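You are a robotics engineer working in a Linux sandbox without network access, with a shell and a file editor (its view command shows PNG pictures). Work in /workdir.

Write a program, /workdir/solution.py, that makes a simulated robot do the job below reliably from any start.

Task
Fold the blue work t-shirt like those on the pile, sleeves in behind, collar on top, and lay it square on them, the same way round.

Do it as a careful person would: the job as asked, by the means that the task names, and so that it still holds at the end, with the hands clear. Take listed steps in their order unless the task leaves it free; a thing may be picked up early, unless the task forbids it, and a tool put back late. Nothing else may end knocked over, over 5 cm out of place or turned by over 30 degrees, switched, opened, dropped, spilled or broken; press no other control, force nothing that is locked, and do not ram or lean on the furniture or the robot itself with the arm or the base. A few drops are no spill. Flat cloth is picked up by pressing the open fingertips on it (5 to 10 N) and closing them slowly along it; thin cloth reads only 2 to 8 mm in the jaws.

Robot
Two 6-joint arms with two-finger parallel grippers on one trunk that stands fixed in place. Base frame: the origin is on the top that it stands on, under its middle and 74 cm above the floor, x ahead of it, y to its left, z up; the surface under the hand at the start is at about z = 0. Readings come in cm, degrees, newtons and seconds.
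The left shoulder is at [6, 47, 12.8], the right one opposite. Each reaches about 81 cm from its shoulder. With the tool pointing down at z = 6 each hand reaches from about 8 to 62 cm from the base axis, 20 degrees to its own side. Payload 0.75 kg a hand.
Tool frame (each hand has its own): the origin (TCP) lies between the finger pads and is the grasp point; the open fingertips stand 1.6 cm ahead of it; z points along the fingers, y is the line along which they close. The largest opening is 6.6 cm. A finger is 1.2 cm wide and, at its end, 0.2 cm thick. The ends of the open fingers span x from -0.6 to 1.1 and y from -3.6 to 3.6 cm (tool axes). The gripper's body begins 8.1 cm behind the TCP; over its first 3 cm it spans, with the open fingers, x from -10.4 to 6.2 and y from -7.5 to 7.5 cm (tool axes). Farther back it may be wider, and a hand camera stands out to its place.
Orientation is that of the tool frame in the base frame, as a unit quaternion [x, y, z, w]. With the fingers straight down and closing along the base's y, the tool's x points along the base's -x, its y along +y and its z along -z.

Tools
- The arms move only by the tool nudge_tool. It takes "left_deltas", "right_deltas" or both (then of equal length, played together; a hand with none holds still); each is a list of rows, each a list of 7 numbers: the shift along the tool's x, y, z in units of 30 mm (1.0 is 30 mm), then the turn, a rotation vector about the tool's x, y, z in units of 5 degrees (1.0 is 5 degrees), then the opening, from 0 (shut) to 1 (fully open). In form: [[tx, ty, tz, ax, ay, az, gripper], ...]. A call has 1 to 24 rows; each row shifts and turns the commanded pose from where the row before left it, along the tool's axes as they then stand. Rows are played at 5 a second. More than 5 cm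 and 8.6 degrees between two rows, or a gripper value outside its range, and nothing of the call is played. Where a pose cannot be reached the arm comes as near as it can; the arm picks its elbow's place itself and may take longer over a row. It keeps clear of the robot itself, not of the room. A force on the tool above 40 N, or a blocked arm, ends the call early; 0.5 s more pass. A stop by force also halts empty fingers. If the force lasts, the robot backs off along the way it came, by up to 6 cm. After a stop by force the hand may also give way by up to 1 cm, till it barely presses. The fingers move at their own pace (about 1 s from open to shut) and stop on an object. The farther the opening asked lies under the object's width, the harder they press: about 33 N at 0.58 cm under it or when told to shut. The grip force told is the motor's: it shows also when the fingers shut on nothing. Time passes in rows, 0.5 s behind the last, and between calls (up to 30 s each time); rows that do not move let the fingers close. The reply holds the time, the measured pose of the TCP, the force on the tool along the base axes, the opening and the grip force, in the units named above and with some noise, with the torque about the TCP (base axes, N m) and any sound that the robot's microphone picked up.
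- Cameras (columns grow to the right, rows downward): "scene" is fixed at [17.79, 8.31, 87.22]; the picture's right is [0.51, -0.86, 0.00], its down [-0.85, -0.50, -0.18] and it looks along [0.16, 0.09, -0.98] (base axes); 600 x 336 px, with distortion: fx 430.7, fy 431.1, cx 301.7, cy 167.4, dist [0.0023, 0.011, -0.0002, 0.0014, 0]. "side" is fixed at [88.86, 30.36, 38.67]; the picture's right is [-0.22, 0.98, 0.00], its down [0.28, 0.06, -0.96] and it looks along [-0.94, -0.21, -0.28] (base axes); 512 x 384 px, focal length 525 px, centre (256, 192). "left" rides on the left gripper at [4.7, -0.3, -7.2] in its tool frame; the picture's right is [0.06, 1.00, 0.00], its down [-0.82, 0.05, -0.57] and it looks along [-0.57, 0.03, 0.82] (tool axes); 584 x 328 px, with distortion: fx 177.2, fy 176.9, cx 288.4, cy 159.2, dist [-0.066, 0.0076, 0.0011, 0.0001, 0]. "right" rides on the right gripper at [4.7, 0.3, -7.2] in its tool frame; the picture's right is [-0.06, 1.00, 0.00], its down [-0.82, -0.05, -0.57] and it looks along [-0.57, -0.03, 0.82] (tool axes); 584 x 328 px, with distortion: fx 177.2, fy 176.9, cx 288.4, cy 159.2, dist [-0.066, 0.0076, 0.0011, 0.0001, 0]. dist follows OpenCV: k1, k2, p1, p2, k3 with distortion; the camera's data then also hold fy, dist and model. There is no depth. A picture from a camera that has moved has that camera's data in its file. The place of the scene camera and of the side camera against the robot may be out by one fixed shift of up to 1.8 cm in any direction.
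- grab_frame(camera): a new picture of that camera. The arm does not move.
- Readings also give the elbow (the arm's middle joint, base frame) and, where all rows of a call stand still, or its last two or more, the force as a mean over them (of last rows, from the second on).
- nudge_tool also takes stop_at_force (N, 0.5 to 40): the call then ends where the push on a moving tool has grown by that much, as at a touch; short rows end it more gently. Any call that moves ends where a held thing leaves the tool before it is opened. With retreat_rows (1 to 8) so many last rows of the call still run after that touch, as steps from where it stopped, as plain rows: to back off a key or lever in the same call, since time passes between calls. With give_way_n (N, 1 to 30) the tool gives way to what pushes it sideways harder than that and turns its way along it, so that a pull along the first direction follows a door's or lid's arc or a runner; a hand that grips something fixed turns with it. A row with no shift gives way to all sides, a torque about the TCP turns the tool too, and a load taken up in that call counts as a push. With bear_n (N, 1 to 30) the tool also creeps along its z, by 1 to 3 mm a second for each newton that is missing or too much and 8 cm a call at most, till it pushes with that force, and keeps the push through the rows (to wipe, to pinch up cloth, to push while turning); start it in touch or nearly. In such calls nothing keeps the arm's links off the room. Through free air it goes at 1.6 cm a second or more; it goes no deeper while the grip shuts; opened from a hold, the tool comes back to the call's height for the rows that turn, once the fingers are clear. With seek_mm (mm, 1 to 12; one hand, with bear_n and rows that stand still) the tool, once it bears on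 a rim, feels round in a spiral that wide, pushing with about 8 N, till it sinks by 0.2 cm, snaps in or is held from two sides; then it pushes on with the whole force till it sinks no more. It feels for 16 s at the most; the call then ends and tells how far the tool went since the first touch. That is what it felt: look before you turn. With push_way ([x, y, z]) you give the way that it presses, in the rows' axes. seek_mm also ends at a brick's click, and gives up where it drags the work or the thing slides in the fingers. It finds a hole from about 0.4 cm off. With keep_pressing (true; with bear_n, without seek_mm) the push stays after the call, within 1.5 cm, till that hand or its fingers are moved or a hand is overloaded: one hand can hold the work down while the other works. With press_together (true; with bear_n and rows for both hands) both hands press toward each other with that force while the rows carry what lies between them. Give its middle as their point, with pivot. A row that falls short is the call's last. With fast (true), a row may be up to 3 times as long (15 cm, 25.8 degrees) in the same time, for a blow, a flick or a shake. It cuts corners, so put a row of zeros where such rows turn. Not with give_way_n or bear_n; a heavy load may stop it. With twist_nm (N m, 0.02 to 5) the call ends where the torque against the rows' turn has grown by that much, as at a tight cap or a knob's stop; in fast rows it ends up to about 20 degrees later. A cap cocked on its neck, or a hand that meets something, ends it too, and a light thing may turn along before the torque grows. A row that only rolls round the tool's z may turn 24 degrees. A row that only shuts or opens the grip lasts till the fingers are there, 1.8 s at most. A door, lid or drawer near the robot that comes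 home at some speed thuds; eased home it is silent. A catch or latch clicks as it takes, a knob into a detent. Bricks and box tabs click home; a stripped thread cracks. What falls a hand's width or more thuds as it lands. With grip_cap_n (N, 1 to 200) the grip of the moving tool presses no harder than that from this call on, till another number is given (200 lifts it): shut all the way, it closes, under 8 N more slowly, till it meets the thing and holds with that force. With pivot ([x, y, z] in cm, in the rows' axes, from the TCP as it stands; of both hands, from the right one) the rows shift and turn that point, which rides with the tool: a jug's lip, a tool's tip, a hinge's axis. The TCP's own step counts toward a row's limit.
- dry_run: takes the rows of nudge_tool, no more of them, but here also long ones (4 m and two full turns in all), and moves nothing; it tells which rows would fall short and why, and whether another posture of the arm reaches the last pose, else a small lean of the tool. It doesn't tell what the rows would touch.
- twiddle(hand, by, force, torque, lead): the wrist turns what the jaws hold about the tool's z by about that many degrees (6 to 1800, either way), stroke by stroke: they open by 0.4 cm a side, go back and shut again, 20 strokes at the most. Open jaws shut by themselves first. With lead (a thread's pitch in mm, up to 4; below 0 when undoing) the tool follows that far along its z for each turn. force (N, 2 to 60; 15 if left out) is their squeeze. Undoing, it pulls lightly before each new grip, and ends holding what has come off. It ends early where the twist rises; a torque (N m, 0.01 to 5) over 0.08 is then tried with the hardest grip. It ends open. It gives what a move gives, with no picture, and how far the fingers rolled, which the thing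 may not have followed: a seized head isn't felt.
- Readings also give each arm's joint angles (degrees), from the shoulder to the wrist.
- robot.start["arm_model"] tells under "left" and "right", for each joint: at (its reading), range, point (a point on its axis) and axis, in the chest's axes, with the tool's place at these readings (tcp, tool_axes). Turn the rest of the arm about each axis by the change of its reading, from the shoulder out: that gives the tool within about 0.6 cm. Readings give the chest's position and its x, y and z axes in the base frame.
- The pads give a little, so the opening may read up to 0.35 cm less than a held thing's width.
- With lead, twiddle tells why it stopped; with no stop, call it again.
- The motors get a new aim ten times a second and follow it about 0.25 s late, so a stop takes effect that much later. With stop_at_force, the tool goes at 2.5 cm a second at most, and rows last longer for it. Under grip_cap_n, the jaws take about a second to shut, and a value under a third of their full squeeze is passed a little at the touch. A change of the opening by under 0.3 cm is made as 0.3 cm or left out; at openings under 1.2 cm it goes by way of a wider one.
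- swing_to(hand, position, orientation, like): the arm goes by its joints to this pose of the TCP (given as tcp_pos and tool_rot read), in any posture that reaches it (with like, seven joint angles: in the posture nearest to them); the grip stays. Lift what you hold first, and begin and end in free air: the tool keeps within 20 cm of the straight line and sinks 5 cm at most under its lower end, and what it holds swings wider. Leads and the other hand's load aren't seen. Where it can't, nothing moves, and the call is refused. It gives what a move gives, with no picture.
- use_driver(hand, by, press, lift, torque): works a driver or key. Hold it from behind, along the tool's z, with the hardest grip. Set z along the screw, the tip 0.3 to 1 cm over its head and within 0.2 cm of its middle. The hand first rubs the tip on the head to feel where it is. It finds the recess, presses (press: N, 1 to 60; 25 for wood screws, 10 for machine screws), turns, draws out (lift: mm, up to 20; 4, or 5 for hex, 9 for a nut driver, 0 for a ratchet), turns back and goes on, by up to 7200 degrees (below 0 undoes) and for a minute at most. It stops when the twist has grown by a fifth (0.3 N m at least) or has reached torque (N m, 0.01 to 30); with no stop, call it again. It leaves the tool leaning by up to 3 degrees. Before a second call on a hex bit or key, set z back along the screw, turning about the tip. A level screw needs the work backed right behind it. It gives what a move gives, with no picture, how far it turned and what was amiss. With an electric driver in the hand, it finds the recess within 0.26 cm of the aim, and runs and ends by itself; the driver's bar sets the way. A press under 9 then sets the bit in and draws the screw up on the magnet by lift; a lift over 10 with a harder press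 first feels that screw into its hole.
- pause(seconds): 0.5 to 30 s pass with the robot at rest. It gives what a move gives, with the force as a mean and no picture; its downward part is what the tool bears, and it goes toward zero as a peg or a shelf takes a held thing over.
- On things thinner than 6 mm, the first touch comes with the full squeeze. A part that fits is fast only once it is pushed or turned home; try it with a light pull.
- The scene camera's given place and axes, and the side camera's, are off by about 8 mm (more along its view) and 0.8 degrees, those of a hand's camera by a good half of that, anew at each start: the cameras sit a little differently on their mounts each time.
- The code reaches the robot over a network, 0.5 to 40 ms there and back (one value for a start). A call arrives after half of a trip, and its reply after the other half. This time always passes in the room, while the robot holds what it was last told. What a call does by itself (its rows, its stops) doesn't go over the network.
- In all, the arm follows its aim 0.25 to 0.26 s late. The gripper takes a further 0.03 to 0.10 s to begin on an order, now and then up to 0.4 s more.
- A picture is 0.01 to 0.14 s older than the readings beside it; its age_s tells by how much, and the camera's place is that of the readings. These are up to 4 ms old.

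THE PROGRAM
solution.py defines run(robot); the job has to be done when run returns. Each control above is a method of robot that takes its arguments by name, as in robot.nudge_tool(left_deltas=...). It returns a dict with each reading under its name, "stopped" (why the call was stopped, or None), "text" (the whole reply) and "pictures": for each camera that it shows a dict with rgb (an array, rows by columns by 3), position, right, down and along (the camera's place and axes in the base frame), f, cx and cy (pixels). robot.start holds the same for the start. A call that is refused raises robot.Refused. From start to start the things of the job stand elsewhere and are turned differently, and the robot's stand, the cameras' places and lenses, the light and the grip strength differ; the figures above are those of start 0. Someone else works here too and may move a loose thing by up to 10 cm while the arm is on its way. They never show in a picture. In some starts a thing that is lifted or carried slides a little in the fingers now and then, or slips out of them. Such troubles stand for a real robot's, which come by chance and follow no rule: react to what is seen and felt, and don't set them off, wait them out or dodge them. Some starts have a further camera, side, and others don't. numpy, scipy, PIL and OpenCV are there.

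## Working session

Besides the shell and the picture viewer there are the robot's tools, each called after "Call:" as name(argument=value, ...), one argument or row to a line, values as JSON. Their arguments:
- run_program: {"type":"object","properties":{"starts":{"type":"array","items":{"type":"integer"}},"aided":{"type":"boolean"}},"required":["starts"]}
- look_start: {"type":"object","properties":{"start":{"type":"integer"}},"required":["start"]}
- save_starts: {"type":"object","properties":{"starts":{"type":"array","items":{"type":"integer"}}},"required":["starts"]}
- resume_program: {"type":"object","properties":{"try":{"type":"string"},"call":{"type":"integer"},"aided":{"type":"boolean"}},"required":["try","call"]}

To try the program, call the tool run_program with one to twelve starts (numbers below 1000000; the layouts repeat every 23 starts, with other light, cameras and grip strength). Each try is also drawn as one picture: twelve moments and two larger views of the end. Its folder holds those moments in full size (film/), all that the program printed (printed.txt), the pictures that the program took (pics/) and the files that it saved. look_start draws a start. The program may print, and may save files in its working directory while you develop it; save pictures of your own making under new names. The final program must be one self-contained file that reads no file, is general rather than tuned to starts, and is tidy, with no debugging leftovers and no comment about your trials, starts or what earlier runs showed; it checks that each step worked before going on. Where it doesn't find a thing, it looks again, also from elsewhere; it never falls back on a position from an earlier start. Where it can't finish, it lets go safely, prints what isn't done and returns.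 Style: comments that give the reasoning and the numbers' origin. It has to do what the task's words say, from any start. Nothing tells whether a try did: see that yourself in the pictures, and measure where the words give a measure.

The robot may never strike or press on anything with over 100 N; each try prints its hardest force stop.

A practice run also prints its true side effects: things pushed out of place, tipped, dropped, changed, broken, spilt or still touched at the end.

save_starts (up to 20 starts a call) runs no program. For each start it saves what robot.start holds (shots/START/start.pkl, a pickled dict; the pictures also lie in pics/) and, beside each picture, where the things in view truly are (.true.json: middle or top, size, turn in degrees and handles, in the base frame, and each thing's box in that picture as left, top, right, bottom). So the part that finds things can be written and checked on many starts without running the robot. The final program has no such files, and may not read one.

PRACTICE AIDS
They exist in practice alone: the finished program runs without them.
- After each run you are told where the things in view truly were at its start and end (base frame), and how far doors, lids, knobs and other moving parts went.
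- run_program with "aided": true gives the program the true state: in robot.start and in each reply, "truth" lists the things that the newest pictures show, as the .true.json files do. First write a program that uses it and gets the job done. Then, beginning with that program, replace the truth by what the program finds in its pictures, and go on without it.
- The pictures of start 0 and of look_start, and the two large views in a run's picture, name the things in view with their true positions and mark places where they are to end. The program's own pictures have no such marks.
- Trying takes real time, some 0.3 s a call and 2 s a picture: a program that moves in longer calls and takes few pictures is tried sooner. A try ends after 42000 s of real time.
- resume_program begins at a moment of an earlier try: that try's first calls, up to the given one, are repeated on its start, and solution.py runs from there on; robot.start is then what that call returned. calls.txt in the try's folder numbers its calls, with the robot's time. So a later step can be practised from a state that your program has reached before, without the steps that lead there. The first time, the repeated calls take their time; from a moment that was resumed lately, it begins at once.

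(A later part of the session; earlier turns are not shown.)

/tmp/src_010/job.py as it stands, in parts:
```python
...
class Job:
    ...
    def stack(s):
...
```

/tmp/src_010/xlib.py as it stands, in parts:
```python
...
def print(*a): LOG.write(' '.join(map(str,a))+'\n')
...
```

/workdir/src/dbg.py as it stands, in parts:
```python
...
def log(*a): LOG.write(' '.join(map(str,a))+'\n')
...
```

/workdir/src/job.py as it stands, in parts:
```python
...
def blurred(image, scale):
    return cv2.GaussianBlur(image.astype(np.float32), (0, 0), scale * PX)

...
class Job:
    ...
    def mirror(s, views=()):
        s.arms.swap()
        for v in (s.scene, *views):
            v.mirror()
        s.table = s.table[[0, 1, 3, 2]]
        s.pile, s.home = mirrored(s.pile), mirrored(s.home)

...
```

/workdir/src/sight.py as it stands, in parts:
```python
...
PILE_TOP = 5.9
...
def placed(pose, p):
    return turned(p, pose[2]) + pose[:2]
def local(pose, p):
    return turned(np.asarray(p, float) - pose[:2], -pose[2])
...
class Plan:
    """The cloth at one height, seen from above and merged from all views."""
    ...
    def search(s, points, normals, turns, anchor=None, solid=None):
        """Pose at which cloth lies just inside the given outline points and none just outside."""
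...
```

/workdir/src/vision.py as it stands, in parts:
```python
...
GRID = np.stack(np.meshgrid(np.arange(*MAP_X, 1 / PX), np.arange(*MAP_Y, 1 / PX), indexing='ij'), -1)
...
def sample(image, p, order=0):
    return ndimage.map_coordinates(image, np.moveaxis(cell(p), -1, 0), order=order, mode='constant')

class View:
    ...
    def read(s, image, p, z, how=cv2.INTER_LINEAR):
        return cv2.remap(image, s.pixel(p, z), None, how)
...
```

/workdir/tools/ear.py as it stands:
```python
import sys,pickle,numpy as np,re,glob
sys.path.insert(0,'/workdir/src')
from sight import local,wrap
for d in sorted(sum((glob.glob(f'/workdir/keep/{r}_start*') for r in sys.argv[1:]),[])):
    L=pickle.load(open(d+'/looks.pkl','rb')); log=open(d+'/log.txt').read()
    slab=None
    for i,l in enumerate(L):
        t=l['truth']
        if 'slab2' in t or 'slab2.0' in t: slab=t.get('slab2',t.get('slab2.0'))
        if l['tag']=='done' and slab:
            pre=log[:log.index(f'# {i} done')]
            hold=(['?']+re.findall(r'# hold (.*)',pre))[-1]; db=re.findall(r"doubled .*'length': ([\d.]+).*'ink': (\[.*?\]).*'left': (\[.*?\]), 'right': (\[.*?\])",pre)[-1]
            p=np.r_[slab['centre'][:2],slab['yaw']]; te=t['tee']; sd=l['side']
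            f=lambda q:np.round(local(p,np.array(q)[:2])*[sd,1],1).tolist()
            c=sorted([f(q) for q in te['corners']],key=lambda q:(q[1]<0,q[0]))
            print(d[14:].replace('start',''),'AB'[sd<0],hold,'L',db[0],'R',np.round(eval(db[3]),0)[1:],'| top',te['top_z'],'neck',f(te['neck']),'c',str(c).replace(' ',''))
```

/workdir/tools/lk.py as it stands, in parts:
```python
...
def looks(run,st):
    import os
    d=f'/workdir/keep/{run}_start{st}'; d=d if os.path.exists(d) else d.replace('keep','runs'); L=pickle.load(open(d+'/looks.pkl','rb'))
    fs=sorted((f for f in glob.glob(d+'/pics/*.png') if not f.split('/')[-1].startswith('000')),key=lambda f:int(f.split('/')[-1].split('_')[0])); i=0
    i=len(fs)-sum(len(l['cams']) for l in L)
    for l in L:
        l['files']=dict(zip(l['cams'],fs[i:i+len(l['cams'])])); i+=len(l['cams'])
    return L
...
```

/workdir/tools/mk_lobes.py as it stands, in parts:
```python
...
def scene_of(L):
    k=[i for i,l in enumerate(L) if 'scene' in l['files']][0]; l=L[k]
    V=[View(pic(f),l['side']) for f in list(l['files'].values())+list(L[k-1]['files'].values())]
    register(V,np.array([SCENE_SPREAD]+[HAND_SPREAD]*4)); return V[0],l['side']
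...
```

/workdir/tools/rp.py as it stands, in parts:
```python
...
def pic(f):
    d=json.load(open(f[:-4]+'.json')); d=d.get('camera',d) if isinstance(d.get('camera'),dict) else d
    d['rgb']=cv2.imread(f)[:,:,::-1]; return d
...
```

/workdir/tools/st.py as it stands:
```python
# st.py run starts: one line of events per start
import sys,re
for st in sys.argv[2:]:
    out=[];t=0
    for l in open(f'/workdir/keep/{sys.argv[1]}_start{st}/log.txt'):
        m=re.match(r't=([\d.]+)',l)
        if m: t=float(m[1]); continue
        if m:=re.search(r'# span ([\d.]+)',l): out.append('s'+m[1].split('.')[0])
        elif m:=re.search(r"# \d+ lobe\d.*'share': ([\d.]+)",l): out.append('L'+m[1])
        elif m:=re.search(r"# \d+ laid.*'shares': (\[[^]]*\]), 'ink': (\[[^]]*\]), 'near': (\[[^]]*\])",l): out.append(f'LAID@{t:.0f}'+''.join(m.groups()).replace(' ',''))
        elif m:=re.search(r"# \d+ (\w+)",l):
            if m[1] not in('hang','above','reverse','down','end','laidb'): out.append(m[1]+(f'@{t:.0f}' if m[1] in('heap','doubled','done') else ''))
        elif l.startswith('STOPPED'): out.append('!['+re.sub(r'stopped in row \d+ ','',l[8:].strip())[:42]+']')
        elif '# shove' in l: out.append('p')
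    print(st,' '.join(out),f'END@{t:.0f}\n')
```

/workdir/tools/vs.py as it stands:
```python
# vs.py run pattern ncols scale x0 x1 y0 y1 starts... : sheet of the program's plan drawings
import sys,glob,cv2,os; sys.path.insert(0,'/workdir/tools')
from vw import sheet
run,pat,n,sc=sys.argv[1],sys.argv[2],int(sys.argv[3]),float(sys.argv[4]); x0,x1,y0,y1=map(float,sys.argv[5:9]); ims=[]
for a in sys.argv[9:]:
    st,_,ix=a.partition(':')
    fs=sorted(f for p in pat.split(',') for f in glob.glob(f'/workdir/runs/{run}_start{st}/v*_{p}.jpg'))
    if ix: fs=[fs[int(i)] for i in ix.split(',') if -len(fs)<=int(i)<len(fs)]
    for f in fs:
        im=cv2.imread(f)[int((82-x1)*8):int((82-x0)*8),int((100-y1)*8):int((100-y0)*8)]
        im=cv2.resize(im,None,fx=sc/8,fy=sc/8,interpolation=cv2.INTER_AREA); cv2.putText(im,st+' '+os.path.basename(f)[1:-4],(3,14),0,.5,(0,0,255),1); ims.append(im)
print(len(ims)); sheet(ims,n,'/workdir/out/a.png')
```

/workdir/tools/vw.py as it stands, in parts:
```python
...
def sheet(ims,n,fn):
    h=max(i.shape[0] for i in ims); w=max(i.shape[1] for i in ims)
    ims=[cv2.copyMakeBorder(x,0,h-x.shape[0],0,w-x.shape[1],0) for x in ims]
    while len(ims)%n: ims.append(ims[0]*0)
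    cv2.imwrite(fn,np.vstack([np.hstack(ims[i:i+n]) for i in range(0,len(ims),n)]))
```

```bash
cd /workdir && python tools/vs.py 029 done 5 7 12 62 2 52 116 117 118 119 121 122 123 124 128 134 137 153 && python tools/ear.py 029 | cut -c1-220
```

```text
15
029_116 A 0.66 0.53 [-14.2, -9.9] [-14.2, -33.3] L 35.63 R [29. 24.] | top 10.9 neck [1.8, 15.3] c [[-12.5,14.0],[14.1,14.7],[-12.5,-17.7],[15.2,-12.1]]
029_116 A 0.77 0.63 [-14.2, -10.8] [-14.2, -33.1] L 35.59 R [30. 22.] | top 10.7 neck [1.6, 18.5] c [[-13.1,13.4],[11.1,17.8],[-10.9,-18.1],[13.1,-15.6]]
029_117 B 0.74 0.82 [-14.2, -9.7] [-14.2, -33.4] L 35.78 R [30. 26.] | top 10.0 neck [0.8, 16.7] c [[-13.6,14.3],[12.8,16.8],[-13.5,-17.6],[13.5,-16.7]]
029_118 B 0.67 0.71 [-14.2, -11.8] [-14.2, -33.8] L 35.92 R [25. 21.] | top 10.4 neck [-1.8, 15.9] c [[-14.4,14.5],[13.8,15.6],[-12.5,-18.0],[13.0,-13.5]]
029_119 A 0.63 0.69 [-14.2, -11.7] [-14.2, -33.9] L 36.0 R [29. 22.] | top 10.1 neck [-0.2, 15.7] c [[-13.7,13.6],[15.5,14.1],[-12.7,-18.0],[14.7,-15.8]]
029_121 A 0.65 0.53 [-14.2, -12.5] [-14.2, -33.7] L 35.73 R [47. 21.] | top 10.6 neck [-0.4, 15.4] c [[-14.1,13.5],[13.2,14.8],[-13.1,-17.2],[14.0,-14.3]]
029_121 A 0.59 0.62 [-14.2, -9.6] [-14.2, -33.2] L 35.32 R [47. 24.] | top 9.9 neck [-1.0, 16.5] c [[-16.1,14.0],[15.7,15.0],[-13.7,-16.8],[12.2,-15.1]]
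029_122 A 0.66 0.42 [-14.2, -13.0] [-14.2, -34.4] L 36.5 R [34. 22.] | top 11.6 neck [0.1, 11.1] c [[-13.0,11.8],[14.1,11.9],[-15.4,-19.6],[11.4,-16.7]]
029_122 A 0.59 0.56 [-14.2, -11.7] [-14.2, -33.6] L 35.85 R [22. 21.] | top 9.6 neck [-1.2, 15.8] c [[-16.5,13.1],[13.8,14.5],[-14.0,-18.4],[15.6,-15.5]]
029_123 A 0.65 0.65 [-14.2, -11.9] [-14.2, -33.9] L 36.42 R [43. 24.] | top 10.1 neck [-0.7, 17.0] c [[-13.1,14.0],[14.6,13.9],[-12.8,-18.3],[13.0,-17.8]]
029_124 A 0.58 0.64 [-14.2, -11.2] [-14.2, -33.3] L 35.93 R [39. 23.] | top 10.7 neck [0.8, 16.1] c [[-14.6,15.1],[13.9,14.7],[-12.6,-17.4],[13.4,-18.0]]
029_128 A 0.59 0.7 [-14.2, -7.2] [-14.2, -31.6] L 34.42 R [37. 26.] | top 10.4 neck [0.7, 15.7] c [[-13.4,13.7],[14.4,14.1],[-12.6,-17.2],[14.4,-18.6]]
029_134 B 0.67 0.78 [-14.2, -11.7] [-14.2, -34.1] L 36.67 R [29. 26.] | top 10.7 neck [1.1, 14.7] c [[-12.4,13.6],[12.3,11.7],[-13.6,-18.7],[12.6,-16.8]]
029_137 A 0.64 0.64 [-14.2, -13.0] [-14.2, -35.0] L 37.59 R [26. 23.] | top 10.4 neck [-1.0, 13.4] c [[-13.7,15.1],[12.5,15.4],[-12.6,-19.1],[14.3,-17.3]]
029_153 A 0.6 0.58 [-14.2, -15.2] [-14.2, -35.0] L 36.69 R [41. 22.] | top 10.9 neck [2.0, 15.5] c [[-11.7,12.2],[10.1,17.4],[-14.4,-17.7],[13.8,-13.8]]
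```

View /workdir/out/a.png

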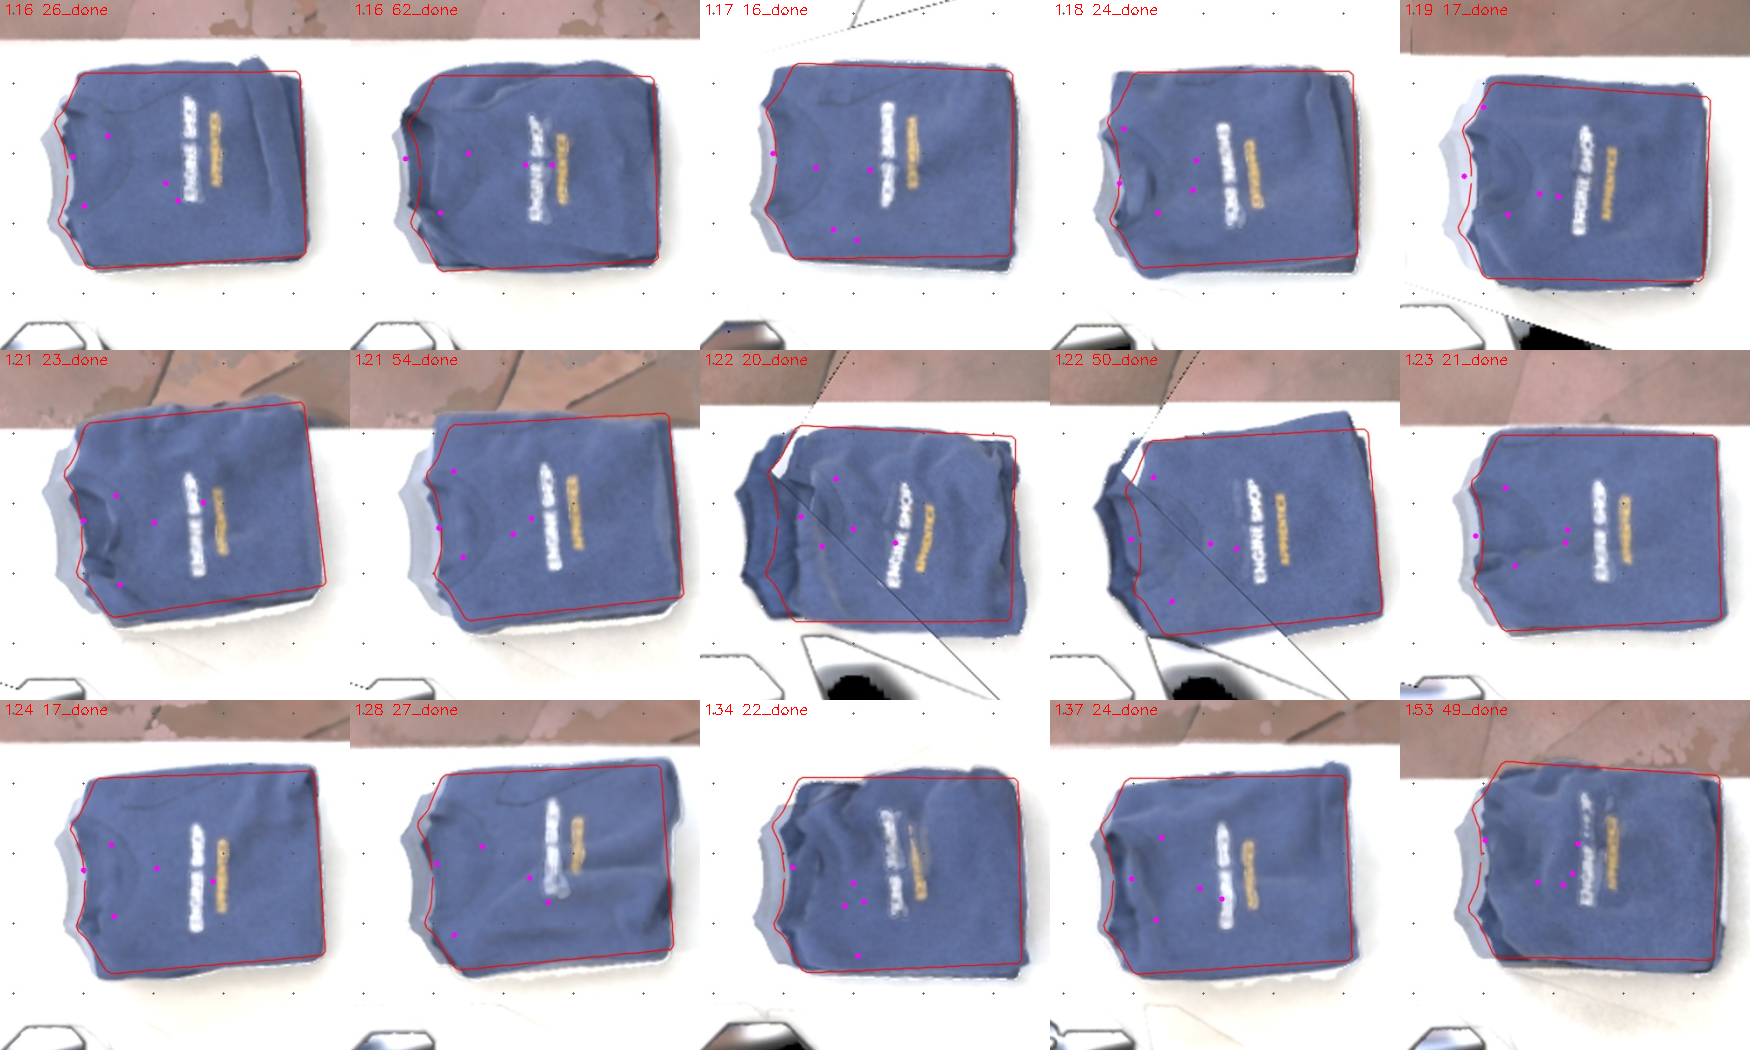

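```bash
cd /workdir && python tools/lk.py 029 end side 3 560 0.15,0.3,1,0.9 116 117 118 119 121 122 123 124 128 134 137 153; ls keep/029_start117; cat keep/029_start117/printed.txt | cut -c1-300 | head -30
```

```text
15
calls.txt
film
film.png
log.txt
looks.pkl
pics
printed.txt
solution.py
v03_heap.jpg
v04_tail.jpg
v05_lobe1.jpg
v05_lobe2.jpg
v06_other.jpg
v07_laid.jpg
v07_tuck.jpg
v09_doubled.jpg
v12_doubled.jpg
v12_ready.jpg
v14_far.jpg
v16_done.jpg
```

View /workdir/out/a.png

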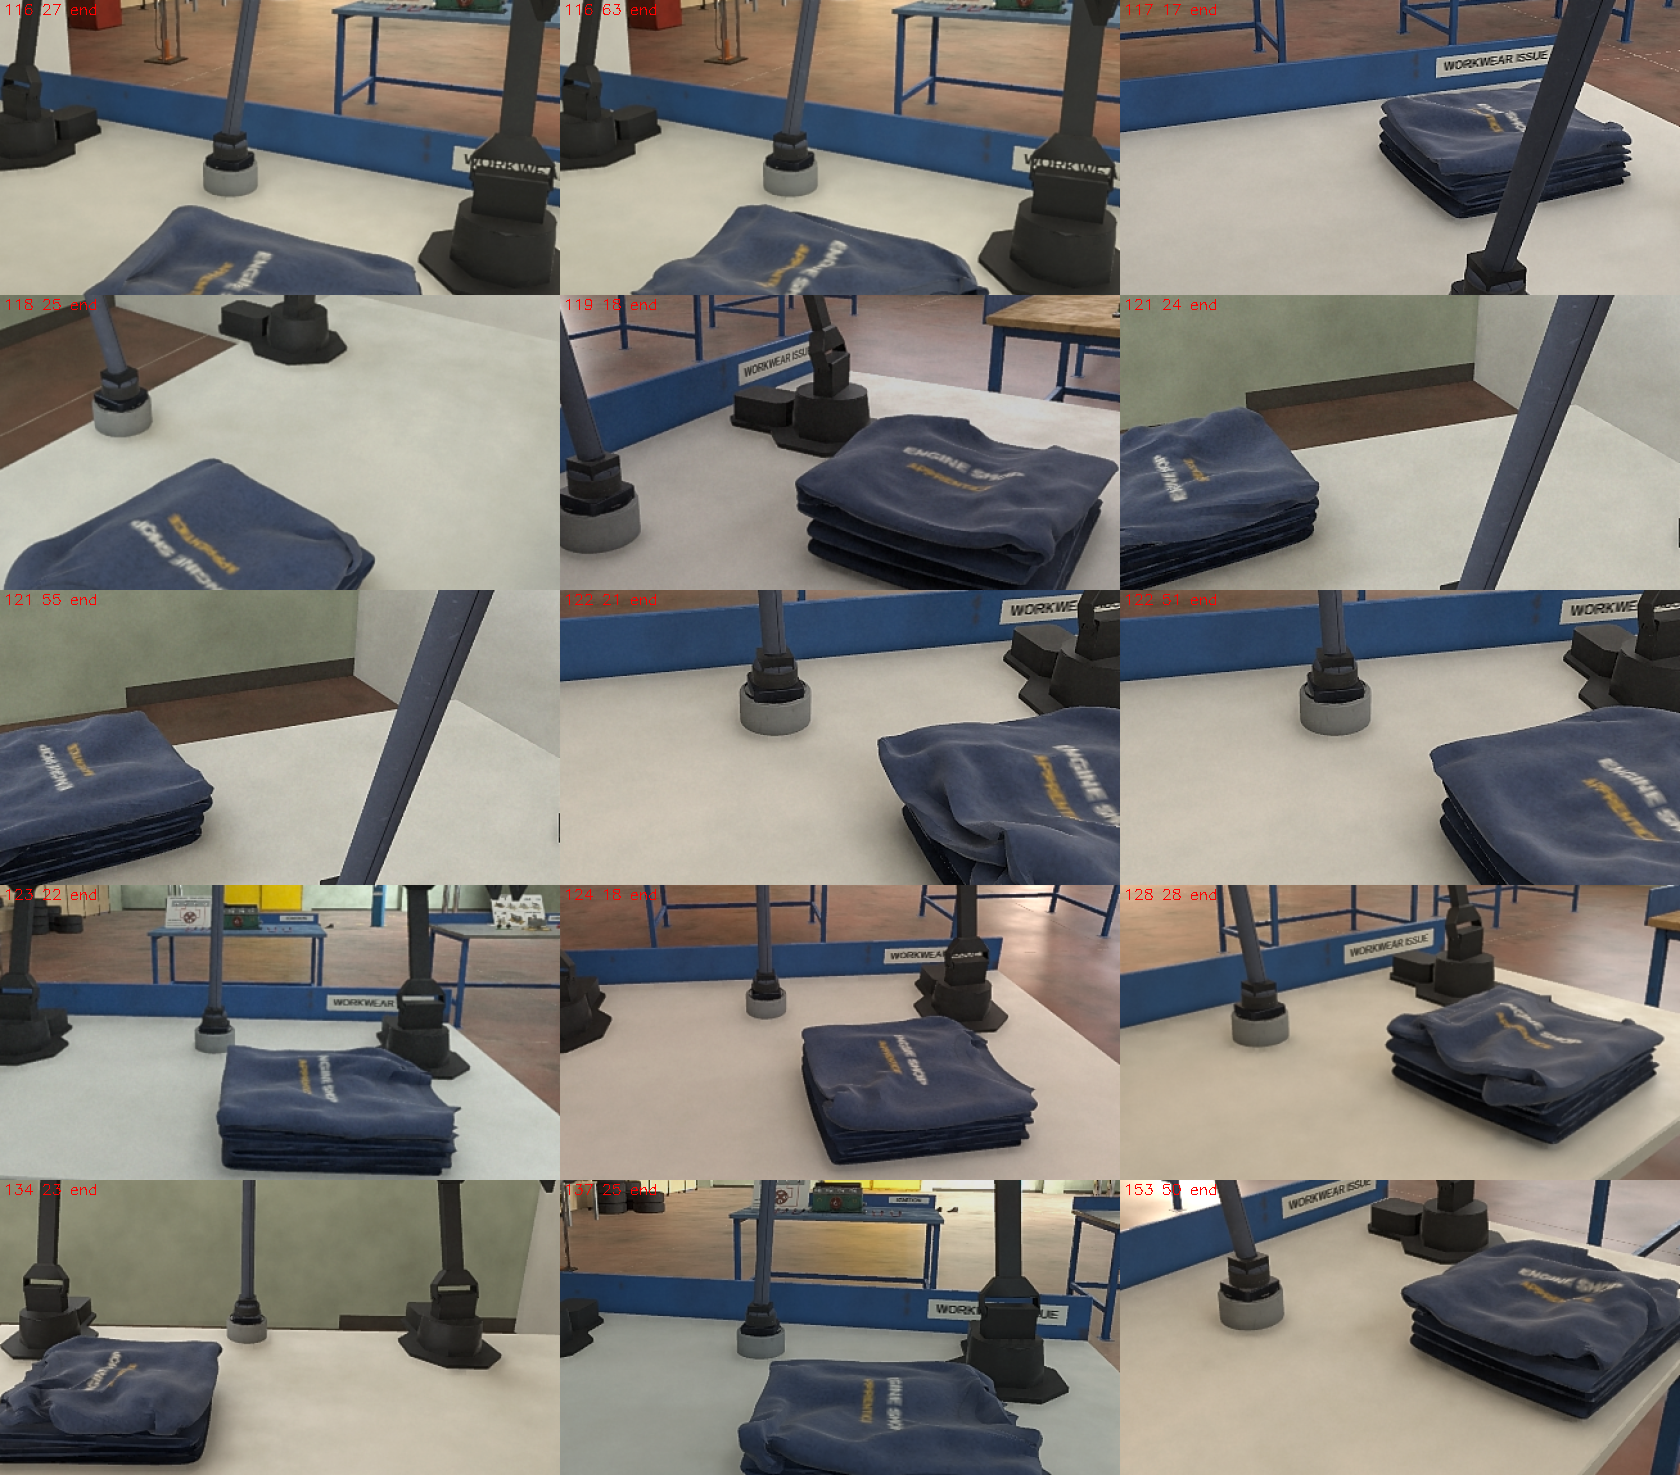

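```bash
cd /workdir && for s in 116 117 128; do grep -oE "^t=[0-9.]+ w=[0-9]+" keep/029_start$s/log.txt | awk -F'[= ]' 'NR%25==0{printf "%d:%d ", $2,$4}END{print $2":"$4}'; done; head -5 keep/029_start117/calls.txt | cut -c1-250; python tools/st.py 029 116 117 118 119 121 122 123 124 128 134 137 153 | cut -c1-700
```

```text
75:1989 132:3466 203:4362 274:4949 360:5645 445:6114 511:6773 571:7221 645:7791 704:8260 789:8638 825.5:8998
75:2018 164:3482 235:4091 237.6:4105
81:2159 151:3742 222:4399 311:5375 388:5951 442:6425 519:7033 591:7614 642:8018 710:8496 736.9:8698
1 0.7 s nudge_tool
2 2.4 s nudge_tool
3 2.4 s grab_frame
4 2.4 s grab_frame
5 3.2 s nudge_tool
116 p p heap@25 tail s73 L0.0 L0.0 sleeve tail tail s54 tail s69 L0.0 L0.0 sleeve tail s75 L2.85 L0.0 s58 LAID@192[0.72,0.91][-0.42,-24.17][-13.8,-10.3] LAID@192[0.82,0.79][][-20.6,-24.7] side s55 other s62 LAID@235[0.95,1.0][-0.7,-15.8][-22.1,-23.2] tuck doubled@261 p p p p doubled@303 ready far before done@342 ![flaw the shirt is not square with the one ] p p ![push (left hand): the force on the tool pa] p p p heap@412 tail tail s58 tail s74 L0.0 L0.0 sleeve tail s75 L0.0 L0.0 sleeve tail s75 L0.0 L2.87 s63 other s63 LAID@620[0.9,1.0][2.19,-17.45][-18.4,-20.2] side s59 other s63 LAID@669[0.91,1.0][4.12,-17.46][-17.3,-20.8] side s59 other s62 LAID@715[0.98,1.0][1.4,-17.6][-18.8,-21.1] tuck 

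117 p p heap@28 tail s74 L2.67 L0.0 s55 other LAID@93[0.98,1.0][-0.94,-16.51][-20.8,-22.6] tuck doubled@119 p p p doubled@151 ready far before done@184 p p ![push (right hand): the force on the tool p] p p p p final END@238

118 p p heap@27 tail s74 L2.73 L0.0 s55 other LAID@86[0.98,1.0][-2.35,-17.34][-21.5,-22.3] tuck ![the shirt has slipped out] tail tail s58 tail ![the pinch is empty] tail s75 L2.74 L0.0 s59 other s40 tail s75 L0.0 L2.86 s59 LAID@285[0.53,0.76][][-19.6,-21.3] LAID@285[1.0,0.99][-0.73,-17.31][-19.2,-20.1] tuck doubled@314 p p doubled@336 ready far before done@375 p p p final END@405

119 heap@4 tail s74 L0.0 L0.0 sleeve tail s75 L0.0 L2.95 s62 LAID@110[0.98,1.0][-1.19,-16.82][-22.3,-23.1] tuck doubled@135 p p p p doubled@176 ready far before done@216 p p p p final END@259

121 heap@4 tail tail s66 L0.0 L0.0 sleeve tail s73 L0.0 L0.0 sleeve tail s76 L0.0 L2.91 s63 other s62 LAID@173[1.0,1.0][-0.56,-16.39][-21.0,-22.9] tuck doubled@199 p p doubled@224 ready far far before done@280 ![flaw the shirt is not square with the one ] p p p heap@337 tail tail s45 tail s69 L0.0 L0.0 sleeve tail s70 L0.0 L0.0 sleeve tail s75 L0.0 L2.1 ![(left hand): the held thing left the tool;] tail s75 L2.14 L0.0 s58 LAID@574[0.93,1.0][-1.61,-21.3][-20.7,-21.9] tuck doubled@599 p p p doubled@631 ready far far before done@682 p p p p p final END@733

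122 p p p heap@33 tail s75 L2.66 L0.0 s58 other s62 LAID@116[0.98,0.92][-0.69,-17.25][-19.3,-20.2] tuck doubled@146 p p p p doubled@188 ready far far before done@252 ![flaw the shirt is not square with the one ] p p p p p heap@321 tail tail s71 L0.0 L0.0 sleeve tail s76 L0.0 L2.82 s64 tail s76 L2.33 L0.0 s64 other s62 LAID@502[0.95,1.0][0.38,-14.85][-19.9,-22.1] tuck doubled@530 p p ![a row fell short] doubled@557 doubled@557 ready far far far before done@612 p p final END@636

123 p p heap@28 tail s74 L0.0 L0.0 sleeve tail s75 L2.79 L0.0 s59 LAID@124[1.0,0.98][-1.4,-17.15][-20.8,-21.9] tuck doubled@154 p p p p doubled@195 ready far far before done@252 p p final END@274

124 p heap@16 tail s69 L2.73 L0.0 s54 other s62 LAID@95[1.0,0.97][-0.51,-16.55][-20.2,-21.9] tuck doubled@121 p p p doubled@153 ready far far before done@201 p p final END@224

128 p p heap@27 tail s74 L0.0 L0.0 sleeve tail s75 L2.78 L0.0 s59 LAID@141[0.84,0.87][-1.86,-20.14][-16.2,-14.0] LAID@141[0.72,0.73][][-20.5,-24.5] side s59 other s59 LAID@182[1.0,1.0][0.62,-16.2][-21.3,-22.1] tuck doubled@208 p p p p doubled@247 ready far far far far before done@317 ![flaw the shirt is not square with the one ] p p heap@360 tail tail tail s45 tail s75 L0.0 L0.0 sleeve tail s76 L2.64 L0.0 s62 other ![the pinch is empty] tail s75 L0.0 L0.0 sleeve tail s75 L2.68 L0.0 s59 other s63 LAID@642[1.0,1.0][3.24,-16.74][-18.2,-22.0] side s59 other s63 LAID@688[1.0,1.0][6.36,-17.59][-17.5,-22.5] side s60 other s63 LAID@737[0.64,1.0][10.25,-19.78][-12.7,-19.0] LAID@737[0.57,0.93][][-16.3

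134 p p p heap@35 tail s75 L2.86 L0.0 s59 LAID@102[0.98,1.0][-0.2,-17.23][-20.7,-22.9] tuck doubled@128 p p p doubled@159 ready far far far far before done@228 p p p final END@257

137 p p heap@27 tail s74 L0.0 L0.0 sleeve tail s75 L0.0 L0.0 sleeve tail s74 L0.0 L2.04 s59 other s63 LAID@213[0.98,1.0][-1.79,-16.07][-22.8,-23.2] tuck doubled@241 p p p doubled@273 ready far far before done@334 p p p final END@365

153 p p p p heap@44 ![(right hand): the held thing left the tool] heap@61 tail s73 L0.0 L0.0 sleeve tail s69 L0.0 L0.0 sleeve tail s76 L2.01 L0.0 s63 other s62 LAID@228[0.88,0.38][-0.63,-16.7][-21.0,-22.9] LAID@228[0.62,0.81][][-19.6,-19.2] side s51 other tail tail s63 tail tail s72 L0.0 L0.0 sleeve tail s75 L2.38 L0.0 s63 other s55 LAID@391[0.66,0.98][3.46,-19.72][-15.0,-17.2] LAID@391[0.71,0.41][][-18.4,-21.5] side s59 other s62 LAID@435[0.95,0.38][-1.49,-16.43][-22.0,-23.1] LAID@435[0.66,0.8][][-20.1,-19.7] heap@435 tail s74 tail s74 L0.0 L2.17 s59 LAID@524[1.0,0.79][-1.25,-16.77][-21.6,-22.3] tuck doubled@554 p p p p doubled@595 ready far far far far before done@674 p ![push (left hand):
```

```bash
cd /workdir && ls keep | sed 's/_start.*//' | sort | uniq -c | tr '\n' ' '; echo; python tools/ear.py 026 027 028 | cut -c1-200; for r in 026 027 028; do grep -hE "# [0-9]+ done " keep/${r}_start*/log.txt | cut -c1-170; done
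```

```text
     12 023      12 024      12 025       1 026       1 027      12 028      12 029 
026_86 A 0.66 0.66 [-14.2, -9.1] [-14.2, -32.1] L 35.0 R [31. 24.] | top 11.1 neck [0.9, 14.6] c [[-15.0,14.0],[14.2,11.6],[-13.9,-17.0],[12.9,-19.9]]
026_86 A 0.66 0.66 [-14.2, -9.1] [-14.2, -32.1] L 35.0 R [31. 24.] | top 10.1 neck [1.0, 14.5] c [[-14.9,14.0],[14.3,11.6],[-13.9,-17.0],[13.3,-19.7]]
027_86 A 0.63 0.59 [-14.2, -9.1] [-14.2, -32.1] L 35.0 R [31. 24.] | top 10.7 neck [-0.1, 16.0] c [[-14.3,14.7],[15.8,14.2],[-13.0,-17.7],[15.0,-15.5]]
027_86 A 0.63 0.59 [-14.2, -9.1] [-14.2, -32.1] L 35.0 R [31. 24.] | top 10.0 neck [-0.1, 16.1] c [[-14.2,14.8],[15.8,14.3],[-12.9,-17.7],[15.1,-15.4]]
028_102 A 0.61 0.8 [-14.2, -9.6] [-14.2, -32.8] L 35.26 R [28. 24.] | top 11.4 neck [1.2, 16.2] c [[-13.3,14.6],[14.2,12.8],[-15.5,-16.3],[11.5,-17.2]]
028_106 B 0.7 0.67 [-14.2, -7.9] [-14.2, -32.6] L 35.09 R [28. 26.] | top 9.9 neck [0.2, 15.4] c [[-14.6,12.9],[15.1,14.3],[-12.6,-18.4],[13.6,-17.2]]
028_108 A 0.76 0.68 [-14.2, -12.4] [-14.2, -33.7] L 36.62 R [28. 24.] | top 9.8 neck [1.5, 15.6] c [[-13.2,14.5],[15.0,14.5],[-13.1,-17.9],[14.0,-15.9]]
028_112 A 0.75 0.83 [-14.2, -8.8] [-14.2, -32.3] L 34.69 R [35. 23.] | top 10.0 neck [-0.1, 16.9] c [[-15.4,13.3],[14.4,14.0],[-12.7,-17.8],[13.8,-14.5]]
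028_113 A 0.66 0.66 [-14.2, -7.2] [-14.2, -31.6] L 33.9 R [29. 22.] | top 11.5 neck [0.1, 15.8] c [[-12.5,17.5],[13.5,17.3],[-14.4,-16.0],[12.8,-13.2]]
028_126 A 0.65 0.65 [-14.2, -9.3] [-14.2, -32.5] L 34.49 R [28. 22.] | top 10.1 neck [-0.1, 15.6] c [[-14.7,14.9],[14.1,15.6],[-12.4,-18.5],[14.6,-15.0]]
028_96 A 0.58 0.88 [-14.2, -10.7] [-14.2, -33.9] L 35.04 R [27. 22.] | top 10.5 neck [-0.6, 15.9] c [[-15.8,12.1],[13.8,15.1],[-12.6,-18.4],[10.8,-14.9]]
028_96 A 0.67 0.66 [-14.2, -13.0] [-14.2, -34.7] L 36.25 R [30. 22.] | top 10.9 neck [0.3, 14.1] c [[-12.6,11.9],[13.6,13.5],[-13.3,-18.0],[15.1,-13.1]]
028_97 A 0.65 0.58 [-14.2, -13.0] [-14.2, -34.8] L 37.04 R [27. 22.] | top 10.2 neck [0.3, 14.0] c [[-11.5,14.8],[13.5,15.6],[-12.2,-18.9],[14.2,-16.0]]
  # 10 done {'pile': [37.2, 26.19, 2.32], 'off': [-0.01, -1.49, -5.21], 'beyond': [-0.92, 0.39, -4.72, 1.75]} area 848 dots []
  # 13 done {'pile': [37.2, 26.19, 2.32], 'off': [0.02, -1.55, -5.75], 'beyond': [-0.88, 0.37, -4.38, 1.49]} area 852 dots []
  # 22 done {'pile': [37.19, 26.21, 2.45], 'off': [0.87, -0.16, -1.46], 'beyond': [0.46, 0.27, -4.12, -1.18]} area 879 dots []
  # 25 done {'pile': [37.19, 26.21, 2.45], 'off': [1.05, -0.17, -1.54], 'beyond': [0.29, 0.31, -4.55, -1.53]} area 857 dots []
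  # 26 done {'pile': [38.89, 25.22, 5.31], 'off': [1.14, -0.41, -0.24], 'beyond': [0.09, 0.82, -4.66, 0.1], 'rough': 4.39} area 865 dots []
  # 35 done {'pile': [35.84, 25.05, 3.92], 'off': [1.41, -0.61, 0.72], 'beyond': [-0.51, -0.3, -6.45, -0.28], 'rough': 4.13} area 1040 dots []
  # 16 done {'pile': [37.13, 24.5, -0.3], 'off': [1.56, 0.12, -3.47], 'beyond': [-0.41, -0.03, -7.75, -1.12], 'rough': 2.62} area 740 dots []
  # 19 done {'pile': [37.97, 25.92, 2.13], 'off': [0.35, 0.26, 1.66], 'beyond': [-0.22, 0.69, -4.73, -0.58], 'rough': 3.67} area 861 dots []
  # 12 done {'pile': [38.32, 25.31, -2.63], 'off': [-0.75, -0.56, -2.22], 'beyond': [-0.26, -0.04, -4.78, -1.8], 'rough': 4.32} area 784 dots []
  # 18 done {'pile': [36.5, 23.97, 4.07], 'off': [-0.88, -0.4, -0.95], 'beyond': [0.46, 0.12, -4.55, -0.77], 'rough': 3.46} area 832 dots []
  # 25 done {'pile': [36.74, 23.43, 1.4], 'off': [1.03, 1.05, -1.83], 'beyond': [-0.27, 1.2, -1.99, -1.4], 'rough': 8.7} area 890 dots []
  # 64 done {'pile': [37.77, 25.03, 1.28], 'off': [-1.4, 0.01, -2.57], 'beyond': [0.07, 1.12, -3.28, -0.71], 'rough': 4.68} area 891 dots []
  # 23 done {'pile': [37.83, 27.7, 3.69], 'off': [0.23, -0.03, -2.76], 'beyond': [0.15, -0.54, -3.07, 0.01], 'rough': 3.75} area 917 dots []
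```

```bash
cd /workdir && cat src/xp.py; cat tools/ed.py; cat tools/syn.py | head -80; ls tools
```

```text
from job import *
import job as J, pickle
def setup(robot, run='025'):
    L = [l for l in pickle.load(open(f'/workdir/keep/{run}_start{ST}/looks.pkl', 'rb')) if l['tag'] == 'ready'][0]
    job = Job(robot); a = job.arms
    if L['side'] < 0: a.swap()
    for h in BOTH: a.pose[h], a.rot[h] = a.reachable(h, np.array(LOOKOUT[h], float), 56)
    views = job.shoot(BOTH); job.table = L['table']
    register(views, np.array([SCENE_SPREAD] + [HAND_SPREAD] * 2), job.table)
    job.scene, job.pile, job.home = copy.copy(views[0]), L['pile'], L['pile']
    job.fetch_pile = lambda views, pose: (job.refind_pile(views), views)[1]
    return job
def pat(job, u, v, z, gap=0., hand=P):
    a = job.arms; p = spot(job.neck, u, v)
    def at(h): return {hand: [*p, PILE_TOP + h, OUT, gap, 0, 0]}
    a.go(at(16), at(8), {**at(z), 'step': 2}, {'rows': 3}, ease=58.5)
    snap(job, 'press', ('side',))
    a.go(at(10), ease=58.5)
def run(robot):
    job = setup(robot)
    job.script = [(.8,-3.5,2.5,0), (.8,-3.5,5,0), (.8,-3.5,0,2.5), (0,-1.5,5,0), (.8,-3.5,3.5,0)]
    job.lay_on_pile(*job.take_doubled(np.array([38., -4, -22])))
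    log(job.flaw(job.views()))
    pat(job, 11.5, 32.5, 1.6, .6)
    log(job.flaw(job.views()))
class Ed:
    def __init__(s,p): s.p=p; s.s=open(p).read()
    def rep(s,a,b):
        assert s.s.count(a)==1,(s.s.count(a),a); s.s=s.s.replace(a,b)
    def between(s,a,b,new):
        i=s.s.index(a); j=s.s.index(b,i); s.s=s.s[:i]+new+s.s[j:]
    def save(s): open(s.p,'w').write(s.s)
"""scripted stand-in with rendered polygons: catches coding errors only.  syn.py START [module]"""
import sys,importlib.util; sys.path[:0]=['/workdir/tools','/workdir/src']
from mock import *
import cv2
st=int(sys.argv[1]); d=f'/tmp/syn_start{st}'; os.system(f'rm -rf {d}; mkdir -p {d}'); os.chdir(d)
sp=importlib.util.spec_from_file_location('sol',sys.argv[2] if len(sys.argv)>2 else '/workdir/src/job.py'); J=importlib.util.module_from_spec(sp); sp.loader.exec_module(J)
import sight as S
J.PATIENCE=620
class W: pile=None; shirt=None; ink=None; z=.4; job=None
def inside(poly,p):
    m=S.filled(poly).astype(np.uint8); q=S.cell(p).astype(np.float32)[...,::-1].copy(); return cv2.remap(m,q,None,cv2.INTER_NEAREST)>0
def bar(pose,v): return S.placed(pose,np.array([[-8,-v-.9],[7,-v-.9],[7,-v+.9],[-8,-v+.9]]))
class M(Mock):
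    def grab_frame(s,camera):
        if camera=='side': raise s.Refused('no')
        p=dict(s.start['pictures'][camera])
        if camera!='scene':
            R0=Rot.from_quat(s.start[camera+'_tool_rot']); R=Rot.from_quat(s.s[camera+'_tool_rot'])*R0.inv()
            p['position']=R.apply(np.array(p['position'])-s.start[camera+'_tcp_pos'])+s.s[camera+'_tcp_pos']
            for k in('right','down','along'): p[k]=R.apply(np.array(p[k]))
        h,w=p['rgb'].shape[:2]; K=np.array([[p['f'],0,p['cx']],[0,p.get('fy',p['f']),p['cy']],[0,0,1.]])
        xy=cv2.undistortPoints(np.mgrid[:h,:w][::-1].transpose(1,2,0).reshape(-1,1,2).astype(float),K,np.array(p.get('dist',[0]*5),float)).reshape(h,w,2)
        r=np.dstack([xy,np.ones((h,w))])@np.array([p['right'],p['down'],p['along']]); o=np.array(p['position'])
        at=lambda z:o[:2]+r[...,:2]*((o[2]-z)/np.maximum(-r[...,2:],.02))
        im=np.zeros((h,w,3),np.uint8); im[:]=(110,75,60); g=at(0)
        im[(g[...,0]<W.far)&(g[...,0]>-15)&(abs(g[...,1])<80)]=(190,188,182)
        for c in S.PLATES: im[inside(c+11.04*S.heading(np.arange(22.5,360,45)),g)]=(35,35,35)
        for z in (.6,2.4,4.2,5.6): im[inside(S.placed(W.pile,S.PILE.corners),at(z))]=(55,68,100)
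        nk=np.r_[S.spot(W.pile,0,-17.7),W.pile[2]]
        im[inside(bar(nk,18.4),at(5.9))]=(200,200,200); im[inside(bar(nk,22),at(5.9))]=(190,150,60)
        if W.shirt is not None: im[inside(W.shirt,at(W.z))]=(55,68,100)
        if W.ink is not None: im[inside(W.ink,at(W.z))]=(200,200,200)
        p['rgb']=im; s.s['time']+=.1
        return {'pictures':{camera:p}}
r=M(st); t=[t for t in r.truth if t['name'].startswith('folded')][0]; W.pile=np.r_[t['centre'][:2],t['yaw']]; W.far=59.3 if W.pile[1]>0 else 73
def put(poly,ink=None,z=.4):
    m=[1,W.job.arms.side if W.job else 1]; W.shirt=None if poly is None else poly*m; W.ink=None if ink is None else ink*m; W.z=z
heap=lambda c:np.array(c)+S.heading(np.arange(0,360,45))*np.array([13,7]*4)[:,None]
put(heap([36,-15*np.sign(W.pile[1])]))
count={}
def hook(name,before=None,after=None):
    f=getattr(J.Job,name)
    def g(s,*a,**k):
        W.job=s; n=count[name]=count.get(name,0)+1; print(name,n,round(r.s['time']),end='; ',flush=True)
        if before: before(s,n)
        out=f(s,*a,**k)
        if after: after(s,n)
        return out
    setattr(J.Job,name,g)
def pushed(s,n): W.pile=s.pile.copy() if s.arms.side>0 else S.mirrored(s.pile)
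hook('push_pile',after=pushed)
hook('take_tail',before=lambda s,n:put(heap([30,-12])))
def lobe(s,n):
    pose=np.array([0,0,48.]); pose[:2]=s.arms.at('N')[:2]-S.turned([-21.5,-63],48)+[6,0]
    if n==1: put(heap([45,0]))
    elif n==2: put(None)
    else: put(S.placed(pose,S.SHIRT.corners),None if n==3 else bar(pose,18.4))
hook('find_shoulder',before=lobe)
def laid(s,n):
    pose=np.array([32,32,0.]); put(S.placed(pose,S.SHIRT.corners),None if n==1 else bar(pose,18.4))
hook('lay',after=laid)
def other(s,n):
    pose=np.array([54,33,0.]); put(S.placed(pose,np.minimum(S.SHIRT.corners,[17,99])),bar(pose,18.4) if n>1 else None)
hook('change_sides',before=other)
def doubled(s,n):
    pose=np.array([41.5,0,-23.]); put(S.placed(pose,np.maximum(S.SHIRT.corners,[-99,-35.3])),bar(pose,18.4))
hook('double',after=doubled)
hook('lay_on_pile',after=lambda s,n:put(heap(s.pile[:2]+[6,-12]),None,7.4) if n==1 else put(None))
hook('put_down',after=lambda s,n:put(heap([30,-20*np.sign(s.pile[1])])))
for k in('judge_lay','pat','hang_by_side','free_tip','take_off_pile','recover','take_corner','flaw'): hook(k)
f0=J.Job.stretch
def stretch(s,x,y,z,span,step,most): f0(s,x,y,z,span,step,most); return 74 if most>70 else 58
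J.Job.stretch=stretch
J.run(r); print('\nEND',r.s['time'],W.pile,t['centre'],t['yaw'])
both.sh
build.py
cl.py
cl2.py
ear.py
ed.py
ev.py
fc.py
fitpush.py
geo.py
heaps.py
hg.py
hm.py
lay.py
lg.py
lk.py
lobes.py
m1.py
m2.py
m3.py
mk_lobes.py
mock.py
mock2.py
mock3.py
nk.py
nt.py
off.py
ov.py
ov2.py
ov3.py
pe.py
ps.py
pst.py
pz.py
rp.py
sh.py
sk.py
slab.py
sm.py
st.py
syn.py
t_back.py
t_ink.py
t_lobe.py
t_pile.py
t_r.py
t_reg.py
t_tip.py
tl.py
tsh.py
uf.py
vk.py
vs.py
vw.py
wr.py
wr2.py
```

```bash
cd /workdir && cat tools/wr2.py; cat tools/rp.py | head -30; cat tools/vw.py | head -20
```

```text
import sys,glob,pickle,re; sys.path[:0]=['/workdir/tools','/workdir/src']
from rp import *
from mk_lobes import scene_of
from vw import sheet
import os; os.chdir("/tmp")
from job import find_print
ims=[]
def rough(plan,neck):
    u,v=np.moveaxis(local(neck,GRID)*[1,-1],-1,0)
    top=plan.cloth&(plan.distance<-1)&(u>-6)&(u<12.5)&(v>9)&(v<33)
    ink=ndimage.binary_dilation(top&(plan.rgb[...,0]>1.4*np.median(plan.rgb[top,0])),iterations=3)
    top&=~ink
    shade=np.log(plan.rgb[...,2]+1e-3)*top
    fine,coarse=(cv2.GaussianBlur(shade.astype(np.float32),(0,0),s*PX)/(cv2.GaussianBlur(top.astype(np.float32),(0,0),s*PX)+1e-6) for s in (.5,3))
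    d=(fine-coarse)*top
    return d,top
for d in sorted(glob.glob('/workdir/keep/02[5678]_start*')):
    run,st=d[14:].split('_start'); L=looks(run,st)
    if not any(l['tag']=='far' for l in L): continue
    sc,s0=scene_of(looks('025',st)); log=open(d+'/log.txt').read()
    for k,l in enumerate(L):
        if l['tag']=='far':
            m=re.search(rf"# {k} far .*'neck': (\[.*?\])",log) or re.search(r"ready .*'neck': (\[.*?\])",log)
            neck=np.array(eval(m[1]))
            v=View(pic(l['files']['scene']),l['side']); v.pos,v.axes=sc.pos,sc.axes
            if l['side']!=s0: v.mirror()
            p=Plan([v],l['table']+[12,0,0,0],PILE_TOP+2.2); dd,top=rough(p,neck)
            ink=find_print(p,neck)
            print(run,st,k,np.round([dd[top].std(),*np.percentile(np.abs(dd[top]),[90,97])],3),round(top.sum()/16), np.round([*local(neck,ink[:2]),ink[2]-neck[2]],1))
            g=np.stack(np.meshgrid(np.arange(-20,20,.2),-np.arange(-4,40,.2)),-1)
            im=cv2.cvtColor(np.clip(128+sample(dd,placed(neck,g),1)*700,0,255).astype(np.uint8),cv2.COLOR_GRAY2BGR)
            cv2.putText(im,f'{run} {st} {k}',(3,14),0,.5,(0,0,255),1); ims.append(im)
sheet(ims,7,'/workdir/out/a.png')
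"""replay of a look: Plan from saved pictures"""
import sys,json; sys.path[:0]=['/workdir/tools','/workdir/src']
from lk import looks
from sight import *
def pic(f):
    d=json.load(open(f[:-4]+'.json')); d=d.get('camera',d) if isinstance(d.get('camera'),dict) else d
    d['rgb']=cv2.imread(f)[:,:,::-1]; return d
def views_of(run,st,k,L=None):
    L=L or looks(run,st); l0,l=next(x for x in L if 'scene' in x['files']),L[k]
    V0=[View(pic(f),l0['side']) for f in l0['files'].values()]
    register(V0,np.array([SCENE_SPREAD]+[HAND_SPREAD]*(len(V0)-1)))
    sc=V0[0]
    if l0['side']!=l['side']: sc.mirror()
    V=[View(pic(f),l['side']) for c,f in l['files'].items() if c!='side']
    V[0].pos,V[0].axes=sc.pos,sc.axes
    if len(V)>1: register(V[1:],np.array([HAND_SPREAD]*(len(V)-1)),l['table'])
    return V,l
def plan_of(run,st,k,L=None,**kw):
    V,l=views_of(run,st,k,L); kw.setdefault('pile',l['pile'])
    return Plan(V,l['table'],**kw),l
import json, numpy as np, cv2, glob
def load(f):
    p=json.load(open(f[:-4]+'.json')); p={k:(np.array(v) if isinstance(v,list) else v) for k,v in p.items()}
    p['rgb']=cv2.imread(f)[:,:,::-1].copy(); return p
def proj(p,P):
    R=np.array([p['right'],p['down'],p['along']]); q=(np.atleast_2d(P)-p['position'])@R.T
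    x=q[:,0]/q[:,2];y=q[:,1]/q[:,2]; r=x*x+y*y
    d=p.get('dist',[0]*5); k=1+d[0]*r+d[1]*r*r
    o=np.c_[p['f']*x*k+p['cx'],p.get('fy',p['f'])*y*k+p['cy']]; o[(q[:,2]<1)|(r>6)]=-99
    return o
def plane(p,o,du,dv,nu,nv,s):
    g=np.mgrid[0:int(nv*s),0:int(nu*s)].astype(float)/s
    P=np.array(o)+g[1].reshape(-1,1)*du+g[0].reshape(-1,1)*dv
    px=proj(p,P).reshape(*g[0].shape,2).astype(np.float32)
    return cv2.remap(p['rgb'][:,:,::-1],px[...,0],px[...,1],cv2.INTER_CUBIC)
def top(p,x0=70,x1=0,y0=45,y1=-45,s=10,z=0.5,grid=10,gain=1.3):
    im=plane(p,[x0,y0,z],np.array([0,-1,0]),np.array([-1,0,0]),y0-y1,x0-x1,s)
    im=np.clip(im*gain,0,255).astype(np.uint8)
    if grid:
        for x in range(-30,90,grid):
```

```bash
cd /workdir && cat > tools/col.py <<'EOF'
import sys,glob,pickle,re; sys.path[:0]=['/workdir/tools','/workdir/src']
from rp import *
from mk_lobes import scene_of
from vw import sheet
import os; os.chdir("/tmp")
from job import find_print, blurred
ims=[]
for d in sorted(glob.glob('/workdir/keep/02[89]_start*')):
    run,st=d[14:].split('_start'); L=looks(run,st)
    if not any(l['tag']=='done' for l in L): continue
    sc,s0=scene_of(L); log=open(d+'/log.txt').read(); neck=None
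    for k,l in enumerate(L):
        if l['tag']=='far':
            neck=np.array(eval(re.search(rf"# {k} far .*'neck': (\[.*?\])",log)[1]))
        if l['tag']=='done':
            v=View(pic(l['files']['scene']),l['side']); v.pos,v.axes=sc.pos,sc.axes
            if l['side']!=s0: v.mirror()
            p=Plan([v],l['table']+[12,0,0,0],PILE_TOP+2.2)
            u,w=np.moveaxis(local(neck,GRID)*[1,-1],-1,0)
            top=p.cloth&(p.distance<-1)&(abs(u)<12.5)&(w>4)&(w<33)
            red,shade=p.rgb[...,0],np.log(p.rgb[...,2]+1e-3)
            top&=~ndimage.binary_dilation(top&(red>1.4*np.median(red[top]))&(w>12),iterations=3)
            fine,coarse=(blurred(shade*top,s)/(blurred(top,s)+1e-6) for s in (.5,3))
            dd=(fine-coarse)*top
            r=[dd[top&m].std()*100 for m in (w<10,(w>9)&(u>-6),w>0)]
            print(run,st,k,np.round(r,1),round((top&(w<10)).sum()/16))
            g=np.stack(np.meshgrid(np.arange(-20,20,.15),-np.arange(-6,40,.15)),-1)
            q=placed(neck,g)
            im=np.dstack([sample(p.rgb[...,c],q,1) for c in (2,1,0)]); im=np.clip(im/np.median(p.rgb[top][:,2])*170,0,255).astype(np.uint8)
            cv2.putText(im,f'{st} {k} {r[0]:.1f} {r[1]:.1f} {r[2]:.1f}',(3,14),0,.5,(0,0,255),1); ims.append(im)
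sheet(ims,6,'/workdir/out/a.png')
EOF
python tools/col.py 2>&1 | tail -30
```

```text
028 102 26 [6.4 4.5 4.7] 148
028 106 35 [5.4 4.2 4.2] 144
028 108 16 [3.6 2.6 2.8] 149
028 112 19 [3.8 3.7 3.4] 149
028 113 12 [3.3 4.4 3.7] 150
028 126 18 [3.3 3.5 3.1] 150
028 96 25 [6.4 8.7 7.4] 147
028 96 64 [6.1 4.9 4.8] 143
028 97 23 [6.6 3.8 4.4] 145
029 116 26 [3.3 3.8 3.3] 146
029 116 62 [4.2 4.  3.9] 148
029 117 16 [2.8 3.4 3. ] 149
029 118 24 [6.5 4.4 4.7] 150
029 119 17 [4.8 3.4 3.6] 146
029 121 23 [7.3 4.7 5.1] 150
029 121 54 [3.3 3.2 3. ] 150
029 122 20 [10.4  5.   6.1] 61
029 122 50 [6.3 3.2 4. ] 65
029 123 21 [4.  2.6 2.8] 149
029 124 17 [3.  4.2 3.6] 150
029 128 27 [4.7 4.5 5.2] 145
029 134 22 [8.1 7.1 6.4] 143
029 137 24 [6.8 4.6 5. ] 147
029 153 49 [5.4 5.1 4.8] 141
```

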